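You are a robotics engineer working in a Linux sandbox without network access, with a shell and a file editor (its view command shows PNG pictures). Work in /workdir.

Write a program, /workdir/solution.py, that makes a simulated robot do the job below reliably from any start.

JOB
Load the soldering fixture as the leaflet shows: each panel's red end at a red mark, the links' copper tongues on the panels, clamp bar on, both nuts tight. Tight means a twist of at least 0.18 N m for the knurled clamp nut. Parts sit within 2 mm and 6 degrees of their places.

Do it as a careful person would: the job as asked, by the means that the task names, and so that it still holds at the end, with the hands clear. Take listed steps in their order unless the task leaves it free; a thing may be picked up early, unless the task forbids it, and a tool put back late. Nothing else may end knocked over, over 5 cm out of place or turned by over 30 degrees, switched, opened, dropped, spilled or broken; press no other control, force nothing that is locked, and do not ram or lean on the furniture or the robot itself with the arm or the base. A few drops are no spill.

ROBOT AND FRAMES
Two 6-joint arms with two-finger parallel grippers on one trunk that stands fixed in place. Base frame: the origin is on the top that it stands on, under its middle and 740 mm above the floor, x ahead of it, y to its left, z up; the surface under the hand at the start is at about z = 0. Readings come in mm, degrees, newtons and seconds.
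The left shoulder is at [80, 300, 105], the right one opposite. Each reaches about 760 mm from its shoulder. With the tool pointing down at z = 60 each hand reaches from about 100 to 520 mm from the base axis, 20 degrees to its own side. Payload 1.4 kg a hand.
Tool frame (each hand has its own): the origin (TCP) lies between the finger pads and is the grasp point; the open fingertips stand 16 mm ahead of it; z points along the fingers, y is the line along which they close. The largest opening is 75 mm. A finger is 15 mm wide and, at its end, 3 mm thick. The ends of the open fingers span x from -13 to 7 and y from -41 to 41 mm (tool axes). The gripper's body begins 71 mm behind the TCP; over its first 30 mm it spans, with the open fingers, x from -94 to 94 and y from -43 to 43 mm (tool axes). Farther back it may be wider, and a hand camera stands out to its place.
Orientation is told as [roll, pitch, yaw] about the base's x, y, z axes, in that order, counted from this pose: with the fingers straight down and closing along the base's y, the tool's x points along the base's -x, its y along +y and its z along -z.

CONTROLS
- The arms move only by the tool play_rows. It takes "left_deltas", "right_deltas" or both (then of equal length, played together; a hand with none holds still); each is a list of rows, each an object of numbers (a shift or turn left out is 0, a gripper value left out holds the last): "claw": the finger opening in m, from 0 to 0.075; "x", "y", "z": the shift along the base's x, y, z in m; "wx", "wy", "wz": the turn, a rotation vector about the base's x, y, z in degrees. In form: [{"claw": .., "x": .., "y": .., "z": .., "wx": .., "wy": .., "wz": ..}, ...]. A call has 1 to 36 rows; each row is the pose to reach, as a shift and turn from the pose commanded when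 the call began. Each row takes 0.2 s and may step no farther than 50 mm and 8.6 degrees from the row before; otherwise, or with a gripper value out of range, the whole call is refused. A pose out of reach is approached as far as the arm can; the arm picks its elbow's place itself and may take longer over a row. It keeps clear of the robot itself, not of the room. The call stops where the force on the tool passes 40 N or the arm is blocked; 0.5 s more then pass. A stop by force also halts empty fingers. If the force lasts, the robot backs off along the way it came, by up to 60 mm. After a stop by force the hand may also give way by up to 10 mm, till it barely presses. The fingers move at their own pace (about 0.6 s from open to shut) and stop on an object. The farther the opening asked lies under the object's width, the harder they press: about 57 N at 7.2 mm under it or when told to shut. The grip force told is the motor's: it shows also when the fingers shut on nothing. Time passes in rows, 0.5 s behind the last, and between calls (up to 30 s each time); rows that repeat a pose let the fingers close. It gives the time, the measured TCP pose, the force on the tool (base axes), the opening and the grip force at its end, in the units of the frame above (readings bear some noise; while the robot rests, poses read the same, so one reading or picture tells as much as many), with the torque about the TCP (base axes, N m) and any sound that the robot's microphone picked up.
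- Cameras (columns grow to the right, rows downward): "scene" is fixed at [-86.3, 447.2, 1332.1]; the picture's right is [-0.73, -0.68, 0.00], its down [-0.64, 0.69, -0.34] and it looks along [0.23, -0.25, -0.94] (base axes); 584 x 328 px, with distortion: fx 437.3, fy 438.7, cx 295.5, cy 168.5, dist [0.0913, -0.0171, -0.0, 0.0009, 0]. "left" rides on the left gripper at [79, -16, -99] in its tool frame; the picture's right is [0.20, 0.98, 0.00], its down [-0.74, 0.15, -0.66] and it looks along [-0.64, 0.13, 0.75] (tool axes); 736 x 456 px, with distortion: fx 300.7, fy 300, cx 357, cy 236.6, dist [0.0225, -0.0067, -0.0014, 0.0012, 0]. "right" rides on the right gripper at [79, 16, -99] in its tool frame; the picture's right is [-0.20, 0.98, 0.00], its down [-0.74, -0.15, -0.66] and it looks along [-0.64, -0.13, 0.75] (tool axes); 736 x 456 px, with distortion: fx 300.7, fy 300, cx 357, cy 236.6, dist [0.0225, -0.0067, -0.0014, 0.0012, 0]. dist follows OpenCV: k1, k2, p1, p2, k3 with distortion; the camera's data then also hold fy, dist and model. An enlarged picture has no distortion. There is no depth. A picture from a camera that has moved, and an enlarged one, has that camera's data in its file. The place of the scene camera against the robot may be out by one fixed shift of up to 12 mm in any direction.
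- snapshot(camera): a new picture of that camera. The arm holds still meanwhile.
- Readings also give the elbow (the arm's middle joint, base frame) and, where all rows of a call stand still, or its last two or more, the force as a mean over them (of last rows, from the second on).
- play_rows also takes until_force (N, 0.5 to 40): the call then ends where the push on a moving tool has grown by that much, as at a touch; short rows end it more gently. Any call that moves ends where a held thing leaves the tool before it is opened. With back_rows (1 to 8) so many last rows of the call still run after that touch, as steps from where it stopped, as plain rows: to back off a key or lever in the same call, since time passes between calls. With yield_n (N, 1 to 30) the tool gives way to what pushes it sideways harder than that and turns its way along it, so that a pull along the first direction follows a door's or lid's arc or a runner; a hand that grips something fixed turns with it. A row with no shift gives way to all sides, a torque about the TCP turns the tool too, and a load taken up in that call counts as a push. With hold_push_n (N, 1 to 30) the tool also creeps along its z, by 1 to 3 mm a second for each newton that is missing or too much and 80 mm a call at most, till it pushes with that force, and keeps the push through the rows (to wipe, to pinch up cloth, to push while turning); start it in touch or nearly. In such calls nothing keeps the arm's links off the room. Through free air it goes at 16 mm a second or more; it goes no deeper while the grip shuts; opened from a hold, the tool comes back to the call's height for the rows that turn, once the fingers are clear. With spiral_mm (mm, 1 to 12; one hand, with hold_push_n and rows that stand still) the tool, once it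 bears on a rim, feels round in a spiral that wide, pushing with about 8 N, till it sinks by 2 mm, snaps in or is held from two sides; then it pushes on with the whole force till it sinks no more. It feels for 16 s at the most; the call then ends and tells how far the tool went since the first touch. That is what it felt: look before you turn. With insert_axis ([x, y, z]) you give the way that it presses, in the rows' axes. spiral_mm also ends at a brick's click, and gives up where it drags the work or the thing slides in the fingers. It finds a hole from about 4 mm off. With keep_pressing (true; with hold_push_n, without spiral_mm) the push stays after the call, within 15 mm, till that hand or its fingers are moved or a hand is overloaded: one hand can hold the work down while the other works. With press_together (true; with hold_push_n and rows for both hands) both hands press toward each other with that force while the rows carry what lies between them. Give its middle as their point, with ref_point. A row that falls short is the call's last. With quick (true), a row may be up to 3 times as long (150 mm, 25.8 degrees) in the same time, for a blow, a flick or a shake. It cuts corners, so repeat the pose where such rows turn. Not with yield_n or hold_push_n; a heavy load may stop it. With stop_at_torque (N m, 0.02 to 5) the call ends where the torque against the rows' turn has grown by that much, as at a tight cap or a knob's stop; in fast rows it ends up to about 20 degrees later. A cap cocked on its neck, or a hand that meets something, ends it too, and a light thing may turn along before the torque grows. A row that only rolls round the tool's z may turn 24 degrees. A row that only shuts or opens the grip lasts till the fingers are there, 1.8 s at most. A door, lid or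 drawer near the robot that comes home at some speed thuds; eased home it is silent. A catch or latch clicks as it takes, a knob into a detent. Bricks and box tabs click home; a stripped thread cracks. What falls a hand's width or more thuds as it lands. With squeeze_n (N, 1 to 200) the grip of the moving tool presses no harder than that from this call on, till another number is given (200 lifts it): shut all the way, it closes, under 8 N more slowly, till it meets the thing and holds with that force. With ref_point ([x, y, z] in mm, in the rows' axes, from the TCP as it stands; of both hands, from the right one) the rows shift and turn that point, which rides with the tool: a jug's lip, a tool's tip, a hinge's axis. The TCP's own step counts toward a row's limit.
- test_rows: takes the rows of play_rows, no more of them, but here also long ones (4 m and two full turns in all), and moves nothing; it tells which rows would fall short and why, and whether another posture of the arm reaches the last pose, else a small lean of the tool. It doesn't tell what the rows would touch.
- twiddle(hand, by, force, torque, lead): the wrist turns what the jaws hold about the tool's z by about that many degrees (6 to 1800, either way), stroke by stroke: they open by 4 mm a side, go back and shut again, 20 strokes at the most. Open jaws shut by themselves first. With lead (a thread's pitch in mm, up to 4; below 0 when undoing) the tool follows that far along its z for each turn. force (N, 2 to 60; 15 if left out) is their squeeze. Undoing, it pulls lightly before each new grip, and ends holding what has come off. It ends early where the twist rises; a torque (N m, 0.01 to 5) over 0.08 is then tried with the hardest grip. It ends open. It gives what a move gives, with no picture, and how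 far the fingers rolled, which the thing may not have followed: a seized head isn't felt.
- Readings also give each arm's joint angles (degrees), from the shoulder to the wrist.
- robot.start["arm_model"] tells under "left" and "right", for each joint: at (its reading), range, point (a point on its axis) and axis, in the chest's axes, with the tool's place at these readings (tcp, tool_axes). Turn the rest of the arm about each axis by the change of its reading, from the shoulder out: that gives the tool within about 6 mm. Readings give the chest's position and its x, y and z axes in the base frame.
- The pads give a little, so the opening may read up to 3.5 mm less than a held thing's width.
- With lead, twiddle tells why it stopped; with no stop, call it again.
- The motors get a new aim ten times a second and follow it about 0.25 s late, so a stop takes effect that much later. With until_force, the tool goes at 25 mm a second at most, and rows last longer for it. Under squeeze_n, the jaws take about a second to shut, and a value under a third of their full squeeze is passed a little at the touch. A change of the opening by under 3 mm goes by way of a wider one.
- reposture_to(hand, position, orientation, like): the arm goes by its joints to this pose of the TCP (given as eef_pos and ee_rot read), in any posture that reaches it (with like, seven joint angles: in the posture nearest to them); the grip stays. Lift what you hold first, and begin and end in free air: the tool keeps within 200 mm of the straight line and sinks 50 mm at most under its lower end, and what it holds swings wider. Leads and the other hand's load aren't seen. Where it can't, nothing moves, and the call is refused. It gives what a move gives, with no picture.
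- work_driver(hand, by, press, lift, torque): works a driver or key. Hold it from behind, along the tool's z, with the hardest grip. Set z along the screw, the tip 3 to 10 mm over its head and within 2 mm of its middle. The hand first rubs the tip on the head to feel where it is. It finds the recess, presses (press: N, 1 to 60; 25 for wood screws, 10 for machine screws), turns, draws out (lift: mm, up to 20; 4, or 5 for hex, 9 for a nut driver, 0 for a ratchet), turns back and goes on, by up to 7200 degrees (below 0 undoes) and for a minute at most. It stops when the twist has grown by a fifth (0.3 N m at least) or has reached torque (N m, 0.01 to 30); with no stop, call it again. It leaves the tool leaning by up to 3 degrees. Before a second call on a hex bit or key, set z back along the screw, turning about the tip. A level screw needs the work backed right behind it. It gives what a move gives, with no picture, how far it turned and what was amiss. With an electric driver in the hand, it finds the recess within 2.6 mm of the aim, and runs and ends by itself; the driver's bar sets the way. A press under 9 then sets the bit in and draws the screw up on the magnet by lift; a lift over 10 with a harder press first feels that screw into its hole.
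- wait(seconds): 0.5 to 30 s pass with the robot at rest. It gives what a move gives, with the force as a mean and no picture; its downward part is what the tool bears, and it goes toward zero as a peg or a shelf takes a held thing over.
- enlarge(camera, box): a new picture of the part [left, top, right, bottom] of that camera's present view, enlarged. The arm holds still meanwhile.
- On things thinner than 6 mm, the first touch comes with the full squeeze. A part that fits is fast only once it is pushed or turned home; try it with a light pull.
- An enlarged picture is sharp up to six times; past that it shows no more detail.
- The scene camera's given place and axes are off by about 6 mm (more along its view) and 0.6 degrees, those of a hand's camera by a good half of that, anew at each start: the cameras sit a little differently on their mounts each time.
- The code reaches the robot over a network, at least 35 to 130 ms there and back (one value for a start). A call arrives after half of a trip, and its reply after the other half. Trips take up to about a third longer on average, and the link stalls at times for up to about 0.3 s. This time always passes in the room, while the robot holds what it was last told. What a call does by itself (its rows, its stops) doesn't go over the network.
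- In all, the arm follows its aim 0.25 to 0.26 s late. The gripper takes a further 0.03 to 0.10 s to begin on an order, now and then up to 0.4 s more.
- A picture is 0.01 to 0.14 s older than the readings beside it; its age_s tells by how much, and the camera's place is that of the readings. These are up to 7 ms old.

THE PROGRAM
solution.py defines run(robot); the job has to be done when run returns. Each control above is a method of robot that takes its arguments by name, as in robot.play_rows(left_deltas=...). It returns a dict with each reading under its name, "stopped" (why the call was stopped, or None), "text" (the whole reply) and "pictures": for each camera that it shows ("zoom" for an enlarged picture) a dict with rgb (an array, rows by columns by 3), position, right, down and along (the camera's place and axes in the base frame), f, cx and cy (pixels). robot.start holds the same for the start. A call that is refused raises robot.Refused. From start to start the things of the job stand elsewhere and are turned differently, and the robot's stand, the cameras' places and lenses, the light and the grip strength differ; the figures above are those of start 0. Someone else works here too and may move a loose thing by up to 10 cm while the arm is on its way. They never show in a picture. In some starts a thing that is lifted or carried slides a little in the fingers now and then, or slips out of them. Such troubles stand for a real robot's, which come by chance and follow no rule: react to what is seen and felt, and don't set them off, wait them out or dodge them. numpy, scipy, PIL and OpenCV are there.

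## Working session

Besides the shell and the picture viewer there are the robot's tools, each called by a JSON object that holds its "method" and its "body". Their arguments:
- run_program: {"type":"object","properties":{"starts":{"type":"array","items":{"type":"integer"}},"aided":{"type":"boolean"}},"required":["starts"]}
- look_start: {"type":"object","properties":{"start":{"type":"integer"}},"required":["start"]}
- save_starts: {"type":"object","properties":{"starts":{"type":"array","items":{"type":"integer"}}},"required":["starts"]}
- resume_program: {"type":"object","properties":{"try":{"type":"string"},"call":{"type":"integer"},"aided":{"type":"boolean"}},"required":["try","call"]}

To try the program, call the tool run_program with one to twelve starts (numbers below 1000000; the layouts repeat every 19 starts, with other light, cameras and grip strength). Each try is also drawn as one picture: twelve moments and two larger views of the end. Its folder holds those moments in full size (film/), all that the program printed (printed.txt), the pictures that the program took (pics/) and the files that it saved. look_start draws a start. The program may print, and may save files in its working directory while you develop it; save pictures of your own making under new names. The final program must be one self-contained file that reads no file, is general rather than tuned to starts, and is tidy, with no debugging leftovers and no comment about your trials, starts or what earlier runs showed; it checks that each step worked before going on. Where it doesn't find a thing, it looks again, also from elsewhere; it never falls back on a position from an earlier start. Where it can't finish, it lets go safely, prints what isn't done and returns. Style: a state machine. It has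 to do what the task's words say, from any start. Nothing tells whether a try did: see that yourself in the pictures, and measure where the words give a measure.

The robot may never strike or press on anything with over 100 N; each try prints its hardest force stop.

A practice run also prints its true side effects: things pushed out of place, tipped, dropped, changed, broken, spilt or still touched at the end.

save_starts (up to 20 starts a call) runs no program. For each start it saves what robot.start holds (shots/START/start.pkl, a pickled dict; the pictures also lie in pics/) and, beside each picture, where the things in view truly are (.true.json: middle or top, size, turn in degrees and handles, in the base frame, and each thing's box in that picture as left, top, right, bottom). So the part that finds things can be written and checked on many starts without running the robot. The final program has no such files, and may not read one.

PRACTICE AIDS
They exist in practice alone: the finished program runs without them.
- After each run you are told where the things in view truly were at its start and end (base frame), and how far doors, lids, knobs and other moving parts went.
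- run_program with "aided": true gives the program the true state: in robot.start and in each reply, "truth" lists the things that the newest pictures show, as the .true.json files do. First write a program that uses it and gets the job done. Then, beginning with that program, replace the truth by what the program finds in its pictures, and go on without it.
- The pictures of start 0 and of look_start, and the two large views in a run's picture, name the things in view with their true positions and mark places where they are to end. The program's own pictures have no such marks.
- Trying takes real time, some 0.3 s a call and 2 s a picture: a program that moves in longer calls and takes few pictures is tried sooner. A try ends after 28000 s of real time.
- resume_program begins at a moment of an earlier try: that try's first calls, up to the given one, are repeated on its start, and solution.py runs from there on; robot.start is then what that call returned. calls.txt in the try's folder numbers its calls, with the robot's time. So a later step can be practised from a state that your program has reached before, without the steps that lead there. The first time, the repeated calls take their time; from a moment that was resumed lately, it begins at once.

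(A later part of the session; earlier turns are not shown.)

```bash
cd /workdir && cat cfg.py && cat build.sh && wc -l src/*.py && cat src/i_job.py
```

```text
CFG=dict(resume=[('023_start9',30),('023_start5',64),('023_start16',71)],stop='state.name in ("SEAT","SET_DOWN","RECOVER")')
_suh=Job.see_under_hand
def _suh2(job,*a,**k):
    _suh(job,*a,**k); arm=job.arm
    T=[t for t in arm.readings.get('truth',[]) if 'tray' in t['name'] or ('link' in t['name'] and length(np.subtract(t['centre'][:2],job.plan.part.pose[:2,3]))<25)]
    trace('    T',*['| %d %d %d y%d t%d z%d-%d'%(*t['centre'],t['yaw'],t['tilt'],*t['foot_top_z']) for t in T])
Job.see_under_hand=_suh2
def test(job,state):
    job.let_go(); job.run(State.LOOSEN)
#!/bin/bash
# build.sh [extra files...] : joins the sources (and any test files) into solution.py; without extras the trace lines go
cd /workdir
python3 - "$@" <<'P'
import glob,sys,re
t='\n\n\n'.join(open(f).read().strip('\n') for f in sorted(glob.glob('src/*.py'))+sys.argv[1:])+'\n'
if not sys.argv[1:]: t=re.sub(r'(?m)^ *trace\(.*\n','',t)
open('solution.py','w').write(t)
P
python3 -m py_compile solution.py && wc -l solution.py
  101 src/a_geom.py
  286 src/b_shape.py
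   57 src/c_things.py
  151 src/d_find.py
  125 src/e_kin.py
  226 src/f_arm.py
  178 src/g_bench.py
  201 src/h_plan.py
  498 src/i_job.py
 1823 total
# ----------------------------------------------------------------------------------------------
# The job, as a state machine. Each state is a method that returns the next state.
# ----------------------------------------------------------------------------------------------

MOST_SETBACKS = 10       # for one place
THREAD_START = 6.0       # how far over its seat a nut sits when it is put on
THREAD_PITCH = 1.0
TIGHT_READING = 0.33     # N m: the twist asked for, the wrist's own friction and a margin
ROCKING_PUSH = 18.0      # N: keeps the tray down while a jammed link is rocked
ROCKING_TORQUE = 1.1     # N m: keeps the levering fingertip under the force that is allowed


class State(enum.Enum):
    FIT_CAMERAS = enum.auto()
    FIND_FIXTURE = enum.auto()
    CALIBRATE_ARMS = enum.auto()
    SURVEY = enum.auto()
    CHOOSE = enum.auto()
    SEARCH = enum.auto()
    APPROACH = enum.auto()
    LOOSEN = enum.auto()
    GRASP = enum.auto()
    CARRY = enum.auto()
    SET_DOWN = enum.auto()
    SEAT = enum.auto()
    TIGHTEN = enum.auto()
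    VERIFY = enum.auto()
    INSPECT = enum.auto()
    RECOVER = enum.auto()
    FINISH = enum.auto()
    DONE = enum.auto()


class Job:
    def __init__(self, robot):
        self.bench = Bench()
        readings = dict(robot.start)
        self.arms = [Arm(robot, side, readings, self.bench.calibration) for side in ("left", "right")]
        self.place, self.plan = self.bench.places[0], None
        self.held = None     # the pose of the part in the hand, in the tool's frame
        self.failed_state = None
        self.last_seen = None     # where a part was when it went missing

    def run(self, state=State.FIT_CAMERAS):
        while state is not State.DONE:
            trace("STATE", self, state)
            try:
                state = getattr(self, state.name.lower())()
            except Setback as setback:
                print(f"Setback with the {self.place.name}: {setback}.")
                self.place.setbacks += 1
                if state is not State.RECOVER:
                    self.failed_state = state
                state = State.RECOVER if self.place.setbacks <= MOST_SETBACKS + 2 else State.FINISH

    @property
    def arm(self):
        """The arm at work."""
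        return self.arms[0]

    @property
    def kind(self):
        return self.place.kind

    def use(self, arm):
        """Makes this the arm at work, with the other one out of its way."""
        if arm is not self.arm:
            self.arms.reverse()
        self.arms[1].park()

    def look_from(self, arm, pose):
        self.use(arm)
        arm.travel(pose, ROAMING_HEIGHT, FULL_OPENING)
        return arm.look()

    # Getting to know the robot and the bench.

    def fit_cameras(self):
        for arm in self.arms:
            for swing, roll in ((25, -90), (50, -45), (75, -90), (40, 0), (0, -90)):
                arm.travel(arm.lookout(swing, roll=roll), ROAMING_HEIGHT, FULL_OPENING)
                if arm.fit_mount(arm.look()):
                    break
            trace("mount", arm.side, swing, difference(arm.mount, arm.given_mount))
        return State.FIND_FIXTURE

    def find_fixture(self):
        for radius, swing, arm in itertools.product((240, 310), (-10, -40, 20, -60, 45), self.arms):
            view = self.look_from(arm, arm.lookout(swing, radius))
            fit = find_fixture(view, angle_doubt=4.0)
            trace("find", view, fit)
            if fit:
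                self.bench.calibration.begin(fit.world, self.arms)
                return State.CALIBRATE_ARMS
        print("The fixture was not found.")
        return State.FINISH

    def calibrate_arms(self):
        points = apply(self.bench.fixture, list(itertools.product((-55, 0, 55), range(-170, 171, 34), [PLATE_TOP])))
        for arm in list(self.arms):
            sightings = 0
            for pose in itertools.islice(lookouts(arm, points), 7):
                view = self.look_from(arm, pose)
                fit = find_fixture(view, 2.0 if sightings else 4.0, near=self.bench.fixture)
                trace("calibrate", view, fit)
                if fit:
                    self.bench.calibration.add(arm, inverse(arm.mount @ fit.pose))
                    view.pose = arm.pose @ arm.mount
                    self.bench.scan(view)
                    sightings += 1
                if sightings == 3:
                    break
        return State.SURVEY

    def look_for(self, kinds, middle, reach, looks):
        for arm, pose in itertools.islice(search_round(self.arms, self.arm, middle, reach), looks):
            if not any(self.bench.lacks(kind) for kind in kinds):
                break
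            self.bench.scan(self.look_from(arm, pose))

    def survey(self):
        self.look_for(KINDS, place_of(self.bench.fixture), reach=450, looks=12)
        return State.CHOOSE

    # Fetching a part.

    def choose(self):
        self.place = next((place for place in self.bench.places if not place.filled), self.place)
        if self.place.filled or self.place.setbacks > MOST_SETBACKS:
            return State.FINISH
        if self.place.screwing_arm:
            return State.TIGHTEN
        if self.bench.lacks(self.kind):
            return State.SEARCH
        self.plan = choose_plan(self.bench, self.arms, self.place)
        trace("plan", self.place.name, self.plan)
        if not self.plan:
            self.bench.parts = [part for part in self.bench.parts if part.kind is not self.kind]
            self.place.setbacks += 2
            raise Setback(f"no {self.kind.name} is within reach")
        return State.APPROACH

    def search(self):
        middle, reach = (place_of(self.bench.fixture), 450) if self.last_seen is None else (self.last_seen, 110)
        self.look_for([self.kind], middle, reach, looks=14)
        self.last_seen = None
        if self.bench.lacks(self.kind):
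            print(f"A {self.kind.name} was not found.")
            self.place.setbacks += 4
        return State.CHOOSE

    def lose(self, part, near):
        self.bench.forget(part)
        self.last_seen, self.plan = near * (1, 1, 0), None

    def approach(self):
        self.use(self.plan.arm)
        part, before = self.plan.part, place_of(self.plan.part.pose)
        part.merit = 0.0
        view = self.look_from(self.arm, at_height(part.pose @ self.plan.grasp, ROAMING_HEIGHT))
        if part not in self.bench.scan(view):
            self.lose(part, before)
            raise Setback("the part is not where it was")
        self.plan = plan_for(self.bench, self.arms, part, self.place, takers=[self.arm])
        trace("approach", place_of(part.pose) - before, self.plan)
        if not self.plan:
            raise Setback("the part lies otherwise than it seemed to")
        return State.LOOSEN if part.across_rim else State.GRASP

    def hover(self):
        """Goes to just over the part and finds it anew from there."""
        kind, part = self.kind, self.plan.part
        over = part.pose @ self.plan.grasp @ shift(z=kind.tip_height - kind.height - 7)
        self.arm.travel(over, ROAMING_HEIGHT, kind.opening)
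        self.see_under_hand(part)

    def see_under_hand(self, part, tilt_doubt=1.5):
        view, kind = self.arm.look(place_of(part.pose)), part.kind
        fit = locate(view, kind.shape, kind.either_way(part.pose), (4, 4, 3, tilt_doubt, tilt_doubt, 3), span=10)
        trace("pregrasp", view, fit, part.pose)
        if not good(fit, 0.6) or abs(difference(fit.world, part.pose)[5]) > 20:
            raise Setback("the part does not lie under the hand as it seemed to")
        part.pose = fit.world

    def rock(self, way, wander):
        """Grips a link, levers it over a fingertip that rests on the tray, and back. Gives the torque that it took.

        wander: how it has moved with the tray so far; the rocking draws it back.
        """
        arm, torques = self.arm, []
        arm.settle(wander @ way[0], 2.0)
        with arm.pressing(ROCKING_PUSH) as press_to:
            press_to(wander @ way[0])
            arm.set_opening(0, squeeze_n=200)
            if not -4.5 < arm.opening - LINKS.width < 7:
                raise Setback("the fingers did not close on the link")
            for pose in way[1:]:
                press_to(pose)
                torques.append(abs(arm.tip_torque @ pose[:3, 0]))
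                if torques[-1] > ROCKING_TORQUE:
                    break
            trace("rocked", np.array(torques) * 10, arm.force, difference(pose, arm.pose)[:3])
            for pose in way[:len(torques):2][::-1]:
                press_to(pose)
            trace("  back", arm.tip_torque @ pose[:3, 0], arm.force, difference(pose, arm.pose)[:3])
        arm.set_opening(LINKS.width + 12)
        return max(torques)

    def draw_outward(self, part):
        """Draws a jammed link, and the tray with it, just far enough from the arm's base to be rocked."""
        arm, grip = self.arm, part.pose @ self.plan.grasp
        outward = unit(arm.extent(grip)[0] - arm.linkage.base[:2])
        needed = next((mm for mm in range(0, 24, 2) if rocking_ways(arm, shift(*mm * outward) @ part.pose)), 24)
        part.pose = shift(*(needed + 6) * outward) @ part.pose
        arm.settle(grip, 1.5)
        arm.set_opening(0, squeeze_n=LINKS.squeeze)
        arm.settle(part.pose @ self.plan.grasp, 2.0)
        arm.set_opening(LINKS.opening)

    def loosen(self):
        """A link that lies across the tray's rim may be jammed on it: rocks it until it gives easily."""
        arm, part, easy_strokes = self.arm, self.plan.part, 0
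        self.hover()
        if not rocking_ways(arm, part.pose):
            self.draw_outward(part)
        origin = level(part.pose, 0)
        for way in itertools.islice(itertools.cycle(rocking_ways(arm, origin)), 40):
            torque = self.rock(way, level(part.pose, 0) @ inverse(origin))
            self.see_under_hand(part, tilt_doubt=8)
            easy_strokes = easy_strokes + 1 if torque < 0.4 * ROCKING_TORQUE else 0
            if easy_strokes == 2:
                arm.move(shift(z=LINKS.height + 7) @ arm.pose)
                return State.GRASP
        raise Setback("the link is jammed on the tray's rim")

    def grasp(self):
        arm, kind, part, grasp = self.arm, self.kind, self.plan.part, self.plan.grasp
        self.hover()
        goal = part.pose @ grasp
        if length(apply(inverse(goal), place_of(arm.pose))[:2]) > 3:
            arm.settle(goal @ shift(z=kind.tip_height - kind.height - 5), 2.0)
        arm.settle(goal, 1.2)
        if lies_flat(kind, part.pose):
            arm.move(shift(z=-3) @ goal)
        trace("at grasp", difference(goal, arm.pose), arm.force)
        arm.set_opening(0, squeeze_n=kind.squeeze)
        trace("closed", arm.opening, difference(goal, arm.pose), arm.force, arm.readings[arm.side + "_finger_force"])
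        self.held = inverse(grasp)
        if not self.holding():
            raise Setback("the fingers did not close on the part")
        return State.CARRY

    def holding(self):
        return self.held is not None and -4.5 < self.arm.opening - self.kind.width < 2

    def carry(self):
        top = max(CARRY_HEIGHT, self.bench.assembly.corners[:, 2].max() + 9)
        goal = shift(z=self.kind.entry + 8 if self.plan.direct else 12) @ self.plan.goal
        self.arm.travel(goal @ inverse(self.held), top + inverse(self.held)[2, 3])
        return State.SEAT if self.plan.direct else State.SET_DOWN

    def see_held(self, view, others=()):
        """Finds how the part sits in the fingers; gives its pose in the base frame."""
        if not self.holding():
            raise Setback("the part has left the fingers")
        tool, shape = self.arm.pose, self.kind.shape
        doubt = (4, 4, 3, 0.7 if self.kind is BARS else 2.5, 3, 2)
        fit = locate(view, shape, [tool @ self.held], doubt, others, span=5)
        if not good(fit, 0.85):
            pivots = [tool @ shift(z=10) @ turn(y=angle) @ shift(z=drop - 10) @ self.held
                      for angle in (-24, -12, 0, 12, 24) for drop in (0, 5)]
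            fits = [fit, locate(view, shape, pivots, 2 * np.array(doubt), others, span=12.5, finalists=5)]
            fit = max(filter(None, fits), key=lambda fit: fit.merit, default=None)
        trace("held", view, fit, tool @ self.held)
        if not good(fit, 0.6, 18):
            raise Setback("the part is not seen in the fingers")
        self.held = inverse(tool) @ fit.world
        return fit.world

    def let_go(self):
        """Opens the fingers a little and lifts them clear of the part."""
        self.arm.set_opening(min(max(self.arm.opening, self.kind.width) + 10, FULL_OPENING))
        self.held = None
        rise = min(self.kind.height - self.kind.tip_height + 12, ROAMING_HEIGHT - self.arm.pose[2, 3])
        if rise > 0:
            self.arm.move(shift(z=rise) @ self.arm.pose, pace=12)

    def set_down(self):
        arm, part = self.arm, self.plan.part
        if self.failed_state is not State.SET_DOWN:
            self.see_held(arm.look(place_of(arm.pose @ self.held)))
        goal = self.plan.goal @ inverse(self.held)
        goal = shift(z=max(0.0, -apply(goal, (0, 0, FINGER_TIP))[2])) @ goal
        arm.move(shift(z=3) @ goal, pace=6)
        arm.touch_down(goal)
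        trace("set down", difference(goal, arm.pose), arm.force)
        self.let_go()
        part.pose, part.merit, part.rim, self.failed_state = self.plan.goal, 0.0, (), None
        self.place.setbacks += 0.5
        return State.CHOOSE

    # Putting a part in its place.

    def near_stud(self):
        """The top of the stud that is nearer to the resting arm."""
        return min(apply(self.bench.fixture, [(0, y, STUD_TOP) for y in (-STUD_Y, STUD_Y)]),
                   key=lambda stud: length(stud - self.arms[1].linkage.base))

    def see_bar_end(self, bar):
        """The hand that holds the bar sees neither hole, so the other one corrects its pose on the fixture."""
        helper, bench = self.arms[1], self.bench
        view = helper.look(0.8 * self.near_stud() + 0.2 * place_of(bench.fixture), zoom=2.2)
        hand = finger_shape(BARS.width), self.arm.pose
        fixture = bench.sight_fixture(helper, view, [hand, (BAR, bench.fixture @ bar)], learn=False)
        fit = locate(view, BAR, [fixture @ bar], (10, 0.4, 0.8, 0.5, 0.5, 0.15), [hand, (bench.assembly, fixture)],
                     span=20)
        trace("bar end", view, fit, fixture @ bar, fit and fit.spread)
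        if not good(fit, 0.6) or fit.spread[0] > 1.5:
            raise Setback("the bar's end is not seen")
        return inverse(fixture) @ fit.world

    def gauge(self):
        """Looks at the held part and the fixture together; gives the poses of both."""
        arm, bench = self.arm, self.bench
        view = arm.look(place_of(arm.pose @ self.held))
        fixture = bench.sight_fixture(arm, view, [(self.kind.shape, arm.pose @ self.held)])
        part = self.see_held(view, [(bench.assembly, fixture)])
        if self.kind is BARS:
            part = fixture @ self.see_bar_end(inverse(fixture) @ part)
            self.held = inverse(arm.pose) @ part
        return fixture, part

    def seat(self):
        """Lines the part up just over its guides, then lowers it; if it catches, lifts it and starts over."""
        arm, helper, kind = *self.arms, self.kind
        if kind is BARS:
            points = self.near_stud() + box(-40, 40, -50, 50, -30, 0)
            poses = list(lookouts(helper, points, avoid=arm))[:3]
            helper.travel(poses[int(self.place.setbacks) % len(poses)], ROAMING_HEIGHT, FULL_OPENING)
        bottom = THREAD_START if kind is NUTS else 0.0
        pushes, last_height = 0, math.inf
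        for attempt in range(18):
            fixture, part = self.gauge()
            error = self.place.error(fixture, part)
            height, off = error[2], length(error[:2]) + kind.span * math.radians(abs(error[5]))
            trace("seat", error, off, pushes, arm.force)
            stuck = pushes > 1 and height > last_height - 0.4
            if pushes and height - bottom < (1.3 if stuck else 0.7) and self.place.holds(fixture, shift(z=-height) @ part):
                return State.TIGHTEN if kind is NUTS else State.VERIFY
            if pushes:
                pushes = 0 if stuck or off > 2.2 else pushes + 1
            elif off < kind.tolerance + 0.05 * attempt and height < kind.entry + 4.5:
                pushes = 1
            target = bottom - 0.5 - pushes if pushes else kind.entry + 2.5
            arm.move(shift(z=target) @ self.place.home(fixture, part) @ inverse(self.held), pace=4)
            last_height = height
        raise Setback("the part does not go into its place")

    def nut_height(self, expected):
        """Looks at the nut on its stud; gives the pose of its seat and how far over it the nut is."""
        bench = self.bench
        nut = self.place.pose @ shift(z=expected)
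        view = self.arm.look(place_of(bench.fixture @ nut))
        fixture = bench.sight_fixture(self.arm, view, [(NUT, bench.fixture @ nut)])
        fit = locate(view, NUT, [fixture @ nut], (0.2, 0.2, 4, 0.5, 0.5, 1), [(bench.assembly, fixture)])
        trace("nut", view, fit, fixture @ self.place.pose)
        if not good(fit, 0.6, 18) or length(self.place.error(fixture, fit.world)[:2]) > 1:
            self.place.screwing_arm, self.last_seen = None, place_of(fixture @ nut)
            raise Setback("the nut is not on its stud")
        return shift(*place_of(fixture @ self.place.pose)), self.place.error(fixture, fit.world)[2]

    def turn_nut(self, axis, step, rows):
        """Turns the gripped nut clockwise, following its thread; tells whether the hand is still centred on it."""
        arm = self.arm
        start = inverse(axis) @ arm.pose
        poses = [axis @ turn(z=-angle) @ shift(z=-THREAD_PITCH * angle / 360) @ start
                 for angle in step * np.arange(1, rows + 1)]
        arm.follow(list(itertools.takewhile(arm.can_reach, poses)))
        trace("turned", rows, difference(inverse(axis) @ arm.pose @ TOOL_DOWN, np.eye(4)), arm.force, arm.twist, arm.opening)
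        return length(difference(arm.pose, axis)[:2]) < 4.5

    def stroke(self, seat, height, squeeze):
        """Turns the nut briskly while it is well over the bar, then step by step. Tells whether it is tight."""
        arm = self.arm
        arm.swivel(seat, stroke_start(arm, seat @ shift(z=height)), NUTS.opening)
        arm.set_opening(0, squeeze_n=squeeze)
        if abs(arm.opening - NUTS.width) > 4:
            raise Setback("the fingers missed the nut")
        free_rows = int(np.clip((height - 0.2) / THREAD_PITCH * 360 / STROKE_STEP, 0, STROKE_ROWS))
        centred = self.turn_nut(seat, STROKE_STEP, free_rows)
        for _ in range(STROKE_ROWS - free_rows):
            if centred and arm.twist < TIGHT_READING:
                centred = self.turn_nut(seat, STROKE_STEP / 3, 2)
        tight = arm.twist >= TIGHT_READING
        arm.set_opening(NUTS.opening)
        return tight

    def tighten(self):
        """Turns the nut down until it bears on the bar and feels tight in two grips running."""
        place, height, proofs = self.place, THREAD_START, 0
        if self.held is None:
            self.use(place.screwing_arm)
            over = stroke_start(self.arm, self.bench.fixture @ place.pose @ shift(z=THREAD_START + 12))
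            self.arm.travel(over, ROAMING_HEIGHT, NUTS.opening)
            height = THREAD_START / 2
        else:
            self.turn_nut(shift(*place_of(self.arm.pose @ self.held)), 8, 12)
            self.arm.set_opening(NUTS.opening)
            self.bench.forget(self.plan.part)
            self.held, self.plan, place.screwing_arm = None, None, self.arm
        for stroke in range(32):
            if stroke < 2 or stroke % 4 == 0 or height < 0.9:
                seat, height = self.nut_height(height)
            if stroke == 4 and height > THREAD_START - 0.4:
                place.screwing_arm = None
                raise Setback("the nut does not take the thread")
            proofs = proofs + 1 if self.stroke(seat, height, squeeze=max(35, 2 * stroke)) else 0
            if proofs == 2:
                return State.VERIFY
            height = max(height - THREAD_PITCH * STROKE_STEP * STROKE_ROWS / 360, 0.0)
        raise Setback("the nut does not get tight")

    def verify(self):
        arm, bench, place = self.arm, self.bench, self.place
        self.let_go()
        view = arm.look(place_of(bench.fixture @ place.pose))
        fixture = bench.sight_fixture(arm, view, [(self.kind.shape, bench.fixture @ place.pose)])
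        doubt = (0.3, 0.3, 3, 0.7, 0.7, 1) if self.kind in (BARS, NUTS) else (1.5, 1.5, 3, 3, 3, 3)
        fit = locate(view, self.kind.shape, [fixture @ place.pose], doubt, [(bench.assembly, fixture)])
        trace("verify", view, fit, fixture @ place.pose)
        if not good(fit, 0.65, 18) or not place.holds(fixture, fit.world):
            raise Setback("the part did not stay in its place")
        place.filled, place.play = True, inverse(fixture @ place.pose) @ fit.world
        if self.plan:
            bench.forget(self.plan.part)
        self.plan = None
        bench.update_assembly()
        return State.CHOOSE if bench.open_places(self.kind) or self.kind is BARS else State.INSPECT

    def inspect(self):
        """After each sort of part: is everything that was put in still there?"""
        bench = self.bench
        unchecked = [place for place in bench.places if place.filled]
        for attempt in range(6):
            points = apply(bench.fixture, np.vstack([apply(place.pose, box(-25, 25, -15, 15, 0, 10))
                                                     for place in unchecked]))
            arm = min(self.arms, key=lambda arm: length(points.mean(axis=0) - arm.linkage.base))
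            view = self.look_from(arm, list(lookouts(arm, points))[max(attempt - 1, 0)])
            fixture = bench.sight_fixture(arm, view)
            unchecked = [place for place in unchecked if not bench.shows_filled(view, fixture, place)]
            trace("unchecked", [place.name for place in unchecked])
            if not unchecked:
                return State.CHOOSE
        for place in unchecked:
            print(f"The {place.name} is no longer in its place.")
            place.filled, place.setbacks = False, place.setbacks + 3
            self.last_seen = place_of(bench.fixture @ place.pose)
        bench.update_assembly()
        return State.CHOOSE

    # When a step has not worked, and the end.

    def recover(self):
        arm, bench = self.arm, self.bench
        if self.failed_state in (State.FIT_CAMERAS, State.FIND_FIXTURE, State.CALIBRATE_ARMS):
            return self.failed_state
        if self.plan and self.failed_state in (State.APPROACH, State.GRASP):
            arm.failed_poses.append(self.plan.part.pose @ self.plan.grasp)
        if self.holding():
            arm.failed_poses.append(self.plan.goal @ self.plan.grasp)
            part = self.plan.part
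            origin, part.pose = part.pose, arm.pose @ self.held
            self.plan = (relay_plan(bench, self.arms, part, self.place, [(arm, inverse(self.held), 0.0)])
                         or dataclasses.replace(self.plan, goal=origin, direct=False))
            part.pose = origin
            self.use(arm)
            return State.CARRY
        if self.plan and self.failed_state not in (State.APPROACH, State.GRASP):
            self.lose(self.plan.part, place_of(arm.pose))
        self.let_go()
        bench.scan(self.look_from(arm, at_height(arm.pose, ROAMING_HEIGHT)))
        return State.CHOOSE

    def finish(self):
        with contextlib.suppress(Setback):
            if self.holding():
                self.arm.touch_down(at_height(self.arm.pose, FINGER_TIP))
            self.let_go()
        for arm in self.arms:
            with contextlib.suppress(Setback):
                arm.park()
        missing = [place.name for place in self.bench.places if not place.filled]
        print("Not done: " + ", ".join(missing) + "." if missing else "The fixture is loaded and both nuts are tight.")
        return State.DONE


def run(robot):
    Job(robot).run()
```

```bash
cd /workdir && cat src/f_arm.py src/h_plan.py
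```

```text
# ----------------------------------------------------------------------------------------------
# One arm with its gripper and camera.
# ----------------------------------------------------------------------------------------------

FINGER_TIP = 16.0
FULL_OPENING = 75.0
ROAMING_HEIGHT = 80.0     # of an empty hand's TCP
CLEAR_OF_TRUNK = 180.0    # the x beyond which a hand cannot meet the beam that carries the arms


class Setback(Exception):
    """A step did not work; the state machine lets go, looks again and retries."""


class Stopped(Setback):
    """A move ended early: the hand met something, or lost what it held."""


class Arm:
    def __init__(self, robot, side, readings, calibration):
        self.robot, self.side, self.readings, self.calibration = robot, side, readings, calibration
        self.linkage = Linkage(robot.start["arm_model"][side], robot.start["chest position"])
        self.outward = math.copysign(1, self.linkage.base[1])
        self.start_pose, self.failed_poses = self.read_pose, []
        self.lens = View(robot.start["pictures"][side])
        self.given_mount = self.mount = inverse(self.read_pose) @ self.lens.read_pose

    @property
    def read_pose(self):
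        roll, pitch, yaw = self.readings[f"{self.side}_ee_rot"]
        return (shift(*self.readings[f"{self.side}_eef_pos"])
                @ turn(z=yaw) @ turn(y=pitch) @ turn(x=roll) @ TOOL_DOWN)

    @property
    def pose(self):
        """Where the tool truly is, as far as the calibration tells."""
        return self.calibration.true_pose(self, self.read_pose)

    @property
    def opening(self):
        return self.readings[f"{self.side}_grip_width"]

    @property
    def force(self):
        return np.array(self.readings[f"{self.side}_force"])

    @property
    def torque(self):
        return np.array(self.readings[f"{self.side}_wrist_torque"])

    @property
    def tip_torque(self):
        return self.torque - np.cross(self.pose[:3, 2] * FINGER_TIP / 1000, self.force)

    @property
    def twist(self):
        """The torque against a clockwise turn about the vertical, in N m."""
        return self.torque[2]

    def angles_for(self, pose):
        return self.calibration.read_angles(self, pose)

    def as_read(self, pose):
        return self.linkage.pose(self.angles_for(pose))

    def margin(self, pose):
        return self.linkage.margin(self.angles_for(pose))

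    def room(self, pose):
        """How many mm the camera and the wrist have to spare from the arms' bases and the camera pole."""
        base = self.linkage.base[:2]
        posts = np.array([base, base * (1, -1), (0, 0)])
        gaps = np.linalg.norm(self.extent(pose)[:, None] - posts, axis=2)
        return float((gaps - ((85, 110, 75), (128, 140, 95))).min())

    def can_reach(self, pose):
        return self.margin(pose) > 2 and self.room(pose) > 0

    def meets_body(self, pose):
        """Close to the trunk, asks the robot itself whether the hand can get there."""
        if pose[0, 3] > CLEAR_OF_TRUNK and self.room(pose) > 30:
            return False
        start, end = self.read_pose, self.as_read(shift(z=-2) @ pose)
        way = self.way(start, at_height(end, ROAMING_HEIGHT), np.arange(1, 9) / 8) + [end]
        text = self.call("test_rows", **self.rows(steps_along(start, way)))["text"]
        return f"{len(way)} (row" in text and "other arm" not in text

    def way(self, start, end, shares):
        """Poses between two, bowed outward where the camera would brush the arm's base."""
        least = min(self.room(start), self.room(end), 15)
        return [shift(*unit((place_of(pose) - self.linkage.base)[:2]) * 1.2 * max(0.0, least - self.room(pose))) @ pose
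                for pose in self.linkage.path(start, end, shares)]

    def extent(self, pose):
        """The camera and the wrist, seen from above."""
        return apply(pose, [place_of(self.given_mount), self.linkage.wrist])[:, :2]

    def call(self, control, **arguments):
        try:
            reply = getattr(self.robot, control)(**arguments)
        except self.robot.Refused as refusal:
            raise Setback(f"{control} was refused: {refusal}") from refusal
        self.readings.update(reply)
        return reply

    def rows(self, steps, opening=None):
        rows = [dict(zip(("x", "y", "z", "wx", "wy", "wz"), map(float, np.r_[step[:3] / 1000, step[3:]])))
                for step in np.array(steps, float)]
        if opening is not None:
            rows[0]["claw"] = opening / 1000
        return {f"{self.side}_deltas": rows}

    def play(self, steps, opening=None, **options):
        reply = self.call("play_rows", **self.rows(steps, opening), **options)
        if reply["stopped"]:
            raise Stopped(f"the {self.side} arm was {reply['stopped']}")
        shortfall = re.search(r"short by ([\d.]+) mm and ([\d.]+) degrees", reply["text"])
        trace("reach", shortfall and [line for line in reply["text"].splitlines() if "out of reach" in line])
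        if shortfall and max(float(shortfall[1]), float(shortfall[2])) > 8:
            raise Setback(f"the {self.side} hand cannot get there")

    def set_opening(self, opening, **options):
        self.play([np.zeros(6)], opening, **options)

    def move(self, goal, opening=None, pace=40.0):
        """Goes to a true pose, by at most pace mm a row."""
        start, end = self.read_pose, self.as_read(goal)
        rough = self.way(start, end, np.linspace(0, 1, 9))
        steps = np.array([difference(b, a) for a, b in zip(rough, rough[1:])]).reshape(-1, 2, 3)
        count = math.ceil(8 * (np.linalg.norm(steps, axis=2) / (pace, 7.5)).max() + 1e-6)
        sizes = np.ones(count) if count < 3 else np.r_[0.5, np.ones(count - 1), 0.5, 0.2]
        poses = self.way(start, end, np.cumsum(sizes) / sizes.sum())
        while poses:
            batch, poses = poses[:22], poses[22:]
            self.play([difference(pose, start) for pose in batch], opening)
            start, opening = batch[-1], None

    def follow(self, poses, opening=None):
        """Goes through true poses, one a row."""
        if poses:
            self.play(steps_along(self.read_pose, map(self.as_read, poses)), opening, quick=True)

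    @contextlib.contextmanager
    def pressing(self, push):
        """Gives a function that takes the hand to a pose while it pushes down with about that force."""
        aim, lead = self.pose, np.zeros(3)

        def aim_at(pose):
            nonlocal aim
            step, aim = difference(self.as_read(pose), self.as_read(aim)), pose
            self.play([step / 2, step], quick=True)

        def press_to(pose):
            behind = difference(aim, self.pose)[:2] - lead[:2]
            lead[:] = np.clip(lead + 0.6 * np.r_[behind, self.force[2] - push], (-12, -12, -40), (12, 12, 0))
            aim_at(shift(*lead) @ pose)

        try:
            yield press_to
        except Stopped:
            aim = self.pose
            raise
        finally:
            aim_at(self.pose)

    def swivel(self, axis, goal, opening):
        """Goes to a pose by turning round a vertical axis, with the open fingers about a thing on it."""
        angle = (self.linkage.angles(goal) - self.linkage.angles(self.pose))[[0, 5]].sum()
        sizes = np.r_[0.5, np.ones(math.ceil(abs(angle) / 18)), 0.5, 0.2]
        turns_left = (np.cumsum(sizes) / sizes.sum() - 1) * angle
        self.follow([axis @ turn(z=left) @ inverse(axis) @ goal for left in turns_left], opening)
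        self.settle(goal, 2.5)

    def touch_down(self, goal):
        """Lowers the hand, a little past the goal if need be, until something bears it."""
        height = math.inf
        with contextlib.suppress(Stopped):
            while goal[2, 3] - 6 < self.pose[2, 3] < height - 1.5:
                height = self.pose[2, 3]
                self.move(at_height(goal, height - 4), pace=2)

    def travel(self, goal, height, opening=None):
        """Rises to a height, crosses over at it and comes down to the goal."""
        stages = [goal]
        if length(difference(goal, self.pose)[:2]) > 12 or length(difference(goal, self.pose)[3:]) > 12:
            stages[:0] = [at_height(pose, height) for pose in (self.pose, goal) if pose[2, 3] < height - 5]
        for stage in stages:
            self.move(stage, opening if stage is goal else None)

    def lookout(self, swing, radius=270.0, roll=-90.0):
        """A high pose to look from; swing and roll count away from the other arm."""
        return (shift(*self.linkage.base[:2]) @ turn(z=swing * self.outward) @ shift(radius, 0, 135)
                @ turn(z=roll * self.outward) @ TOOL_DOWN)

    def park(self):
        if length(difference(self.lookout(45), self.pose)) > 25:
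            self.travel(self.lookout(45), ROAMING_HEIGHT)

    def settle(self, goal, tolerance):
        """Corrects what friction leaves over, until the readings say that the goal is reached."""
        for _ in range(3):
            error = difference(goal, self.pose)
            if max(length(error[:2]), abs(error[2]) / 1.5, length(error[3:]) / 1.5) < tolerance:
                return
            self.move(goal, pace=15)

    def look(self, at=None, zoom=1.6):
        """A view from the hand's camera: all of it, or enlarged round a point of the base frame."""
        camera = self.pose @ self.mount
        if at is None:
            view = View(self.call("snapshot", camera=self.side)["pictures"][self.side])
        else:
            area = self.lens.area(apply(inverse(camera), at), zoom)
            view = View(self.call("enlarge", camera=self.side, box=area)["pictures"]["zoom"])
        view.pose = camera
        view.fingers = [(finger_shape(round(self.opening) + 0.01), inverse(self.mount))]
        return view

    def fit_mount(self, view):
        """Finds how the camera sits on the gripper from the open fingers' outline."""
        fit = Fit(view, finger_shape(FULL_OPENING), inverse(self.given_mount), (4, 4, 4, 0.2, 0.2, 0.2),
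                  reaches=(36, 20, 12, 8, 4, 3), spacing=4)
        if fit.share < 0.8:
            return False
        self.mount = inverse(fit.pose)
        return True
# ----------------------------------------------------------------------------------------------
# Planning: where to look from, which hand takes which part how, and where it puts it down.
# ----------------------------------------------------------------------------------------------

CARRY_HEIGHT = STUD_TOP + 11       # of a carried part's underside
STEEPEST_LEAN = 22.0               # of a hand that takes a part which lies aslant
STROKE_STEP, STROKE_ROWS = 12, 14  # of the hand as it turns a nut
ROCKING_ANGLE = 24                 # of a link that is jammed on the tray's rim
TRAY_FLOOR = 4.0
RELAY_COST = 30.0
IMPOSSIBLE = 1e4


@dataclasses.dataclass(eq=False)
class Plan:
    arm: Arm
    part: Part
    grasp: np.ndarray    # the tool's pose in the part's frame
    goal: np.ndarray     # the part's pose at the end, in the base frame
    direct: bool         # whether the goal is the part's place, rather than a spot on the table
    cost: float


def in_sight(arm, pose, points):
    """How large these points' surroundings would show in the hand's camera; 0 where hidden."""
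    seen = apply(inverse(pose @ arm.mount), points)
    hidden = np.isfinite(finger_shape(FULL_OPENING).cast(inverse(arm.mount), seen)[0])
    return (arm.lens.inside(arm.lens.project(seen), 35) & ~hidden) * 300 / np.linalg.norm(seen, axis=1)


def lookout_settings(arm):
    settings = itertools.product(range(-75, 91, 15), (200, 260, 320), range(-90, 91, 45))
    return [np.array(setting) for setting in settings
            if arm.margin(arm.lookout(*setting)) > 3 and arm.room(arm.lookout(*setting)) > 30]


def lookouts(arm, points, avoid=None):
    """Poses with a good view of the points, the best first, each unlike the ones before it.

    avoid: the other arm, if it is not parked.
    """
    def apart(pose):
        return np.linalg.norm(arm.extent(pose)[:, None] - avoid.extent(avoid.pose), axis=2).min() > 170

    settings = [setting for setting in lookout_settings(arm) if avoid is None or apart(arm.lookout(*setting))]
    settings.sort(key=lambda setting: -in_sight(arm, arm.lookout(*setting), points).sum())
    while settings:
        best = settings[0]
        yield arm.lookout(*best)
        settings = [setting for setting in settings if length((setting - best) / (30, 100, 70)) > 1]


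def search_round(arms, arm, middle, reach):
    """(arm, pose) after (arm, pose) that together cover the table, beginning round a point of it."""
    cells = TABLE_CELLS[6:46:3, ::3].reshape(-1, 3)
    interest = 1 / (1 + (np.linalg.norm(cells - middle, axis=1) / reach) ** 4)
    options = [(other, other.lookout(*setting)) for other in arms for setting in lookout_settings(other)]
    cover = np.array([np.clip(3 * in_sight(*option, cells) - 2, 0, 0.85) for option in options])
    while True:
        best = np.argmax(cover @ interest * [1.0 if other is arm else 0.6 for other, _ in options])
        yield options[best]
        arm, interest, cover[best] = options[best][0], interest * (1 - cover[best]), 0


def strain(arm, part_pose, grasp):
    """How awkward it is to hold a part so and to lift it: 0 if easy, IMPOSSIBLE if it can't be done."""
    tool = part_pose @ grasp
    lifted = shift(z=max(CARRY_HEIGHT - part_pose[2, 3], ROAMING_HEIGHT - tool[2, 3])) @ tool
    margin, room = min(arm.margin(tool) - 2, arm.margin(lifted)), arm.room(tool)
    if margin < 1 or room < 0:
        return IMPOSSIBLE
    failures = sum(length(difference(tool, pose)) < 12 for pose in arm.failed_poses)
    return max(0.0, 8 - margin) + max(0.0, 30 - room, CLEAR_OF_TRUNK - tool[0, 3]) / 6 + 15 * failures


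def lies_flat(kind, pose):
    """Whether this is a panel with no room under its edges, so that the fingertips have to touch the table."""
    return kind is PANELS and pose[2, 3] < 8


def grasps(kind, pose):
    """The ways to hold a part that lies so, as (grasp, cost). A leaning hand reaches farther."""
    tip = 0.0 if lies_flat(kind, pose) else kind.tip_height
    yaws = range(0, 360, 15) if kind is NUTS else (0, 180)
    leans = (0,) if kind is NUTS or lies_flat(kind, pose) else (0, -14, 14, 28) if kind is LINKS else (0, -14, 14)
    righted = turn(*unit(np.cross(UP, pose[2, :3])) * max(0.0, tilt_of(pose) - STEEPEST_LEAN))
    for yaw, lean, aside in itertools.product(yaws, leans, (0, -14, 14) if kind is LINKS else (0,)):
        grasp = (shift(aside, 0, tip + abs(lean) / 12) @ righted @ turn(z=yaw) @ turn(y=lean)
                 @ shift(x=-1.5, z=FINGER_TIP) @ TOOL_DOWN)
        yield grasp, abs(lean) / 2 + abs(aside) / 2.5 + 40 * max(0.0, abs((pose @ grasp)[2, 1]) - 0.05)


def crowding(bench, part, grasp):
    """The cost of what stands where the open fingers come down."""
    sweep = np.linspace(part.kind.width / 2 + 2, part.kind.opening / 2 + 4, 4)
    points = apply(part.pose @ grasp, [(x, side * y, z) for side in (-1, 1) for y in sweep
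                                       for x, z in ((6, 16), (0, 16), (-6, 16), (6, 6), (-14, 6), (-24, -4))])
    room = bench.clearance(points, but=part)
    if len(part.rim):
        room = min(room, np.linalg.norm(points[:, None] - part.rim, axis=2).min() - 2)
    return 3 * max(0.0, 4 - room) ** 1.5


def ways_to_take(bench, arms, part):
    """(arm, grasp, cost) for each way to pick a part up. The first arm is the one at work."""
    for (grasp, cost), arm in itertools.product(grasps(part.kind, part.pose), arms):
        cost += strain(arm, part.pose, grasp) + (0 if arm is arms[0] else 2)
        if cost < IMPOSSIBLE and not arm.meets_body(part.pose @ grasp):
            yield arm, grasp, cost + crowding(bench, part, grasp)


def direct_plans(bench, part, place, ways):
    goals = [bench.fixture @ place.pose @ turn(z=twin) for twin in place.kind.twins]
    if place.kind is BARS:
        goals = [place.home(bench.fixture, part.pose)]
    for (arm, grasp, cost), goal in itertools.product(ways, goals):
        cost += strain(arm, goal, grasp) + length((place_of(goal) - arm.linkage.base)[:2]) / 200
        if place.kind is NUTS and cost < IMPOSSIBLE:
            cost += (abs(arm.angles_for(goal @ grasp)[5]) / 30 + length(place_of(goal) - arm.linkage.base) / 100
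                     + min(strain(arm, goal @ turn(z=yaw), grasp) for yaw in (-85, 85)))
        if cost < IMPOSSIBLE:
            yield Plan(arm, part, grasp, goal, True, cost)


def cheapest(plans):
    return min(plans, key=lambda plan: plan.cost, default=None)


def relay_plan(bench, arms, part, place, ways):
    """A move to a free spot of the table from which one of the hands can bring the part home."""
    kind, home = part.kind, bench.fixture @ place.pose
    on_table = list(grasps(kind, np.eye(4)))[::6 if kind is NUTS else 1]
    finishes = [cheapest(direct_plans(bench, part, place, [(arm, *grasp)])) for arm in arms for grasp in on_table]
    finishes = [finish for finish in finishes if finish]
    if kind is NUTS:
        ways = [way for arm in arms for way in sorted((way for way in ways if way[0] is arm), key=lambda way: way[2])[:1]]
    yaws = [yaw_of(place.home(bench.fixture, part.pose))] if kind is BARS else range(0, 360, 30)

    def detour(spot):
        return (length(spot - place_of(part.pose)) + length(spot - place_of(home))) / 100

    best = None
    for spot in sorted(bench.free_spots(min(kind.radius, 36) + 12, but=part), key=detour):
        if best and best.cost < detour(spot) + 4:
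            break
        for goal in (shift(*spot) @ turn(z=yaw) for yaw in yaws):
            first = cheapest(Plan(arm, part, grasp, goal, False, cost + strain(arm, goal, grasp))
                             for arm, grasp, cost in ways)
            if first and first.cost < IMPOSSIBLE and finishes and (kind is not BARS or bench.has_room(part, goal)):
                first.cost += detour(spot) + min(last.cost + strain(last.arm, goal, last.grasp) for last in finishes)
                if first.cost < (best.cost if best else IMPOSSIBLE):
                    best = first
    return best


def plan_for(bench, arms, part, place, takers):
    """The move that brings a part to a place, or else nearer to it, in one of the takers' hands."""
    ways = list(ways_to_take(bench, takers, part))
    plan = cheapest(direct_plans(bench, part, place, ways))
    if plan and plan.cost < RELAY_COST + min(cost for _, _, cost in ways):
        return plan
    return relay_plan(bench, arms, part, place, ways) or plan


def choose_plan(bench, arms, place):
    """The next move for a place, sharing the parts out so that few need a second grip."""
    parts, costs = bench.loose(place.kind), []
    for part in parts:
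        ways = list(ways_to_take(bench, arms, part))
        costs.append([min([plan.cost for plan in direct_plans(bench, part, other, ways)] + [RELAY_COST])
                      for other in bench.open_places(place.kind)])
    chosen = linear_sum_assignment(np.transpose(costs))[1][0]
    order = sorted(range(len(parts)), key=lambda i: (not bench.on_fixture(parts[i]), i != chosen, costs[i][0]))
    return next(filter(None, (plan_for(bench, arms, parts[i], place, arms) for i in order)), None)


def rocking_ways(arm, link):
    """For each side to which it can be done: the poses of a hand that levers a link over one fingertip."""
    options, fingertips = [], {side: shift(y=-side * (LINKS.width / 2 + 2)) for side in (1, -1)}
    for lean, yaw in itertools.product((0, 8, 16), (0, 180)):
        grasp = turn(z=yaw) @ shift(-lean / 5, 0, lean / 12) @ turn(y=lean) @ shift(z=FINGER_TIP) @ TOOL_DOWN
        ways = [[level(link, TRAY_FLOOR + 2) @ fingertip @ turn(x=side * angle) @ inverse(fingertip) @ grasp
                 for angle in range(0, ROCKING_ANGLE + 1, 4)] for side, fingertip in fingertips.items()]
        options.append([way for way in ways if all(map(arm.can_reach, way))])
    return max(options, key=len)


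def stroke_start(arm, nut):
    """The grip on a nut from which the hand can turn it clockwise the farthest."""
    def grip(yaw):
        return nut @ turn(z=yaw) @ shift(z=NUTS.tip_height + FINGER_TIP) @ TOOL_DOWN

    yaws = range(0, 360, STROKE_STEP)
    reachable = {yaw for yaw in yaws if arm.can_reach(grip(yaw))}

    def merit(yaw):
        stroke = [(yaw - STROKE_STEP * row) % 360 for row in range(STROKE_ROWS + 2)]
        rows = len(list(itertools.takewhile(reachable.__contains__, stroke)))
        return rows, -abs(arm.angles_for(grip(stroke[len(stroke) // 2]))[5])

    return grip(max(yaws, key=merit))
```

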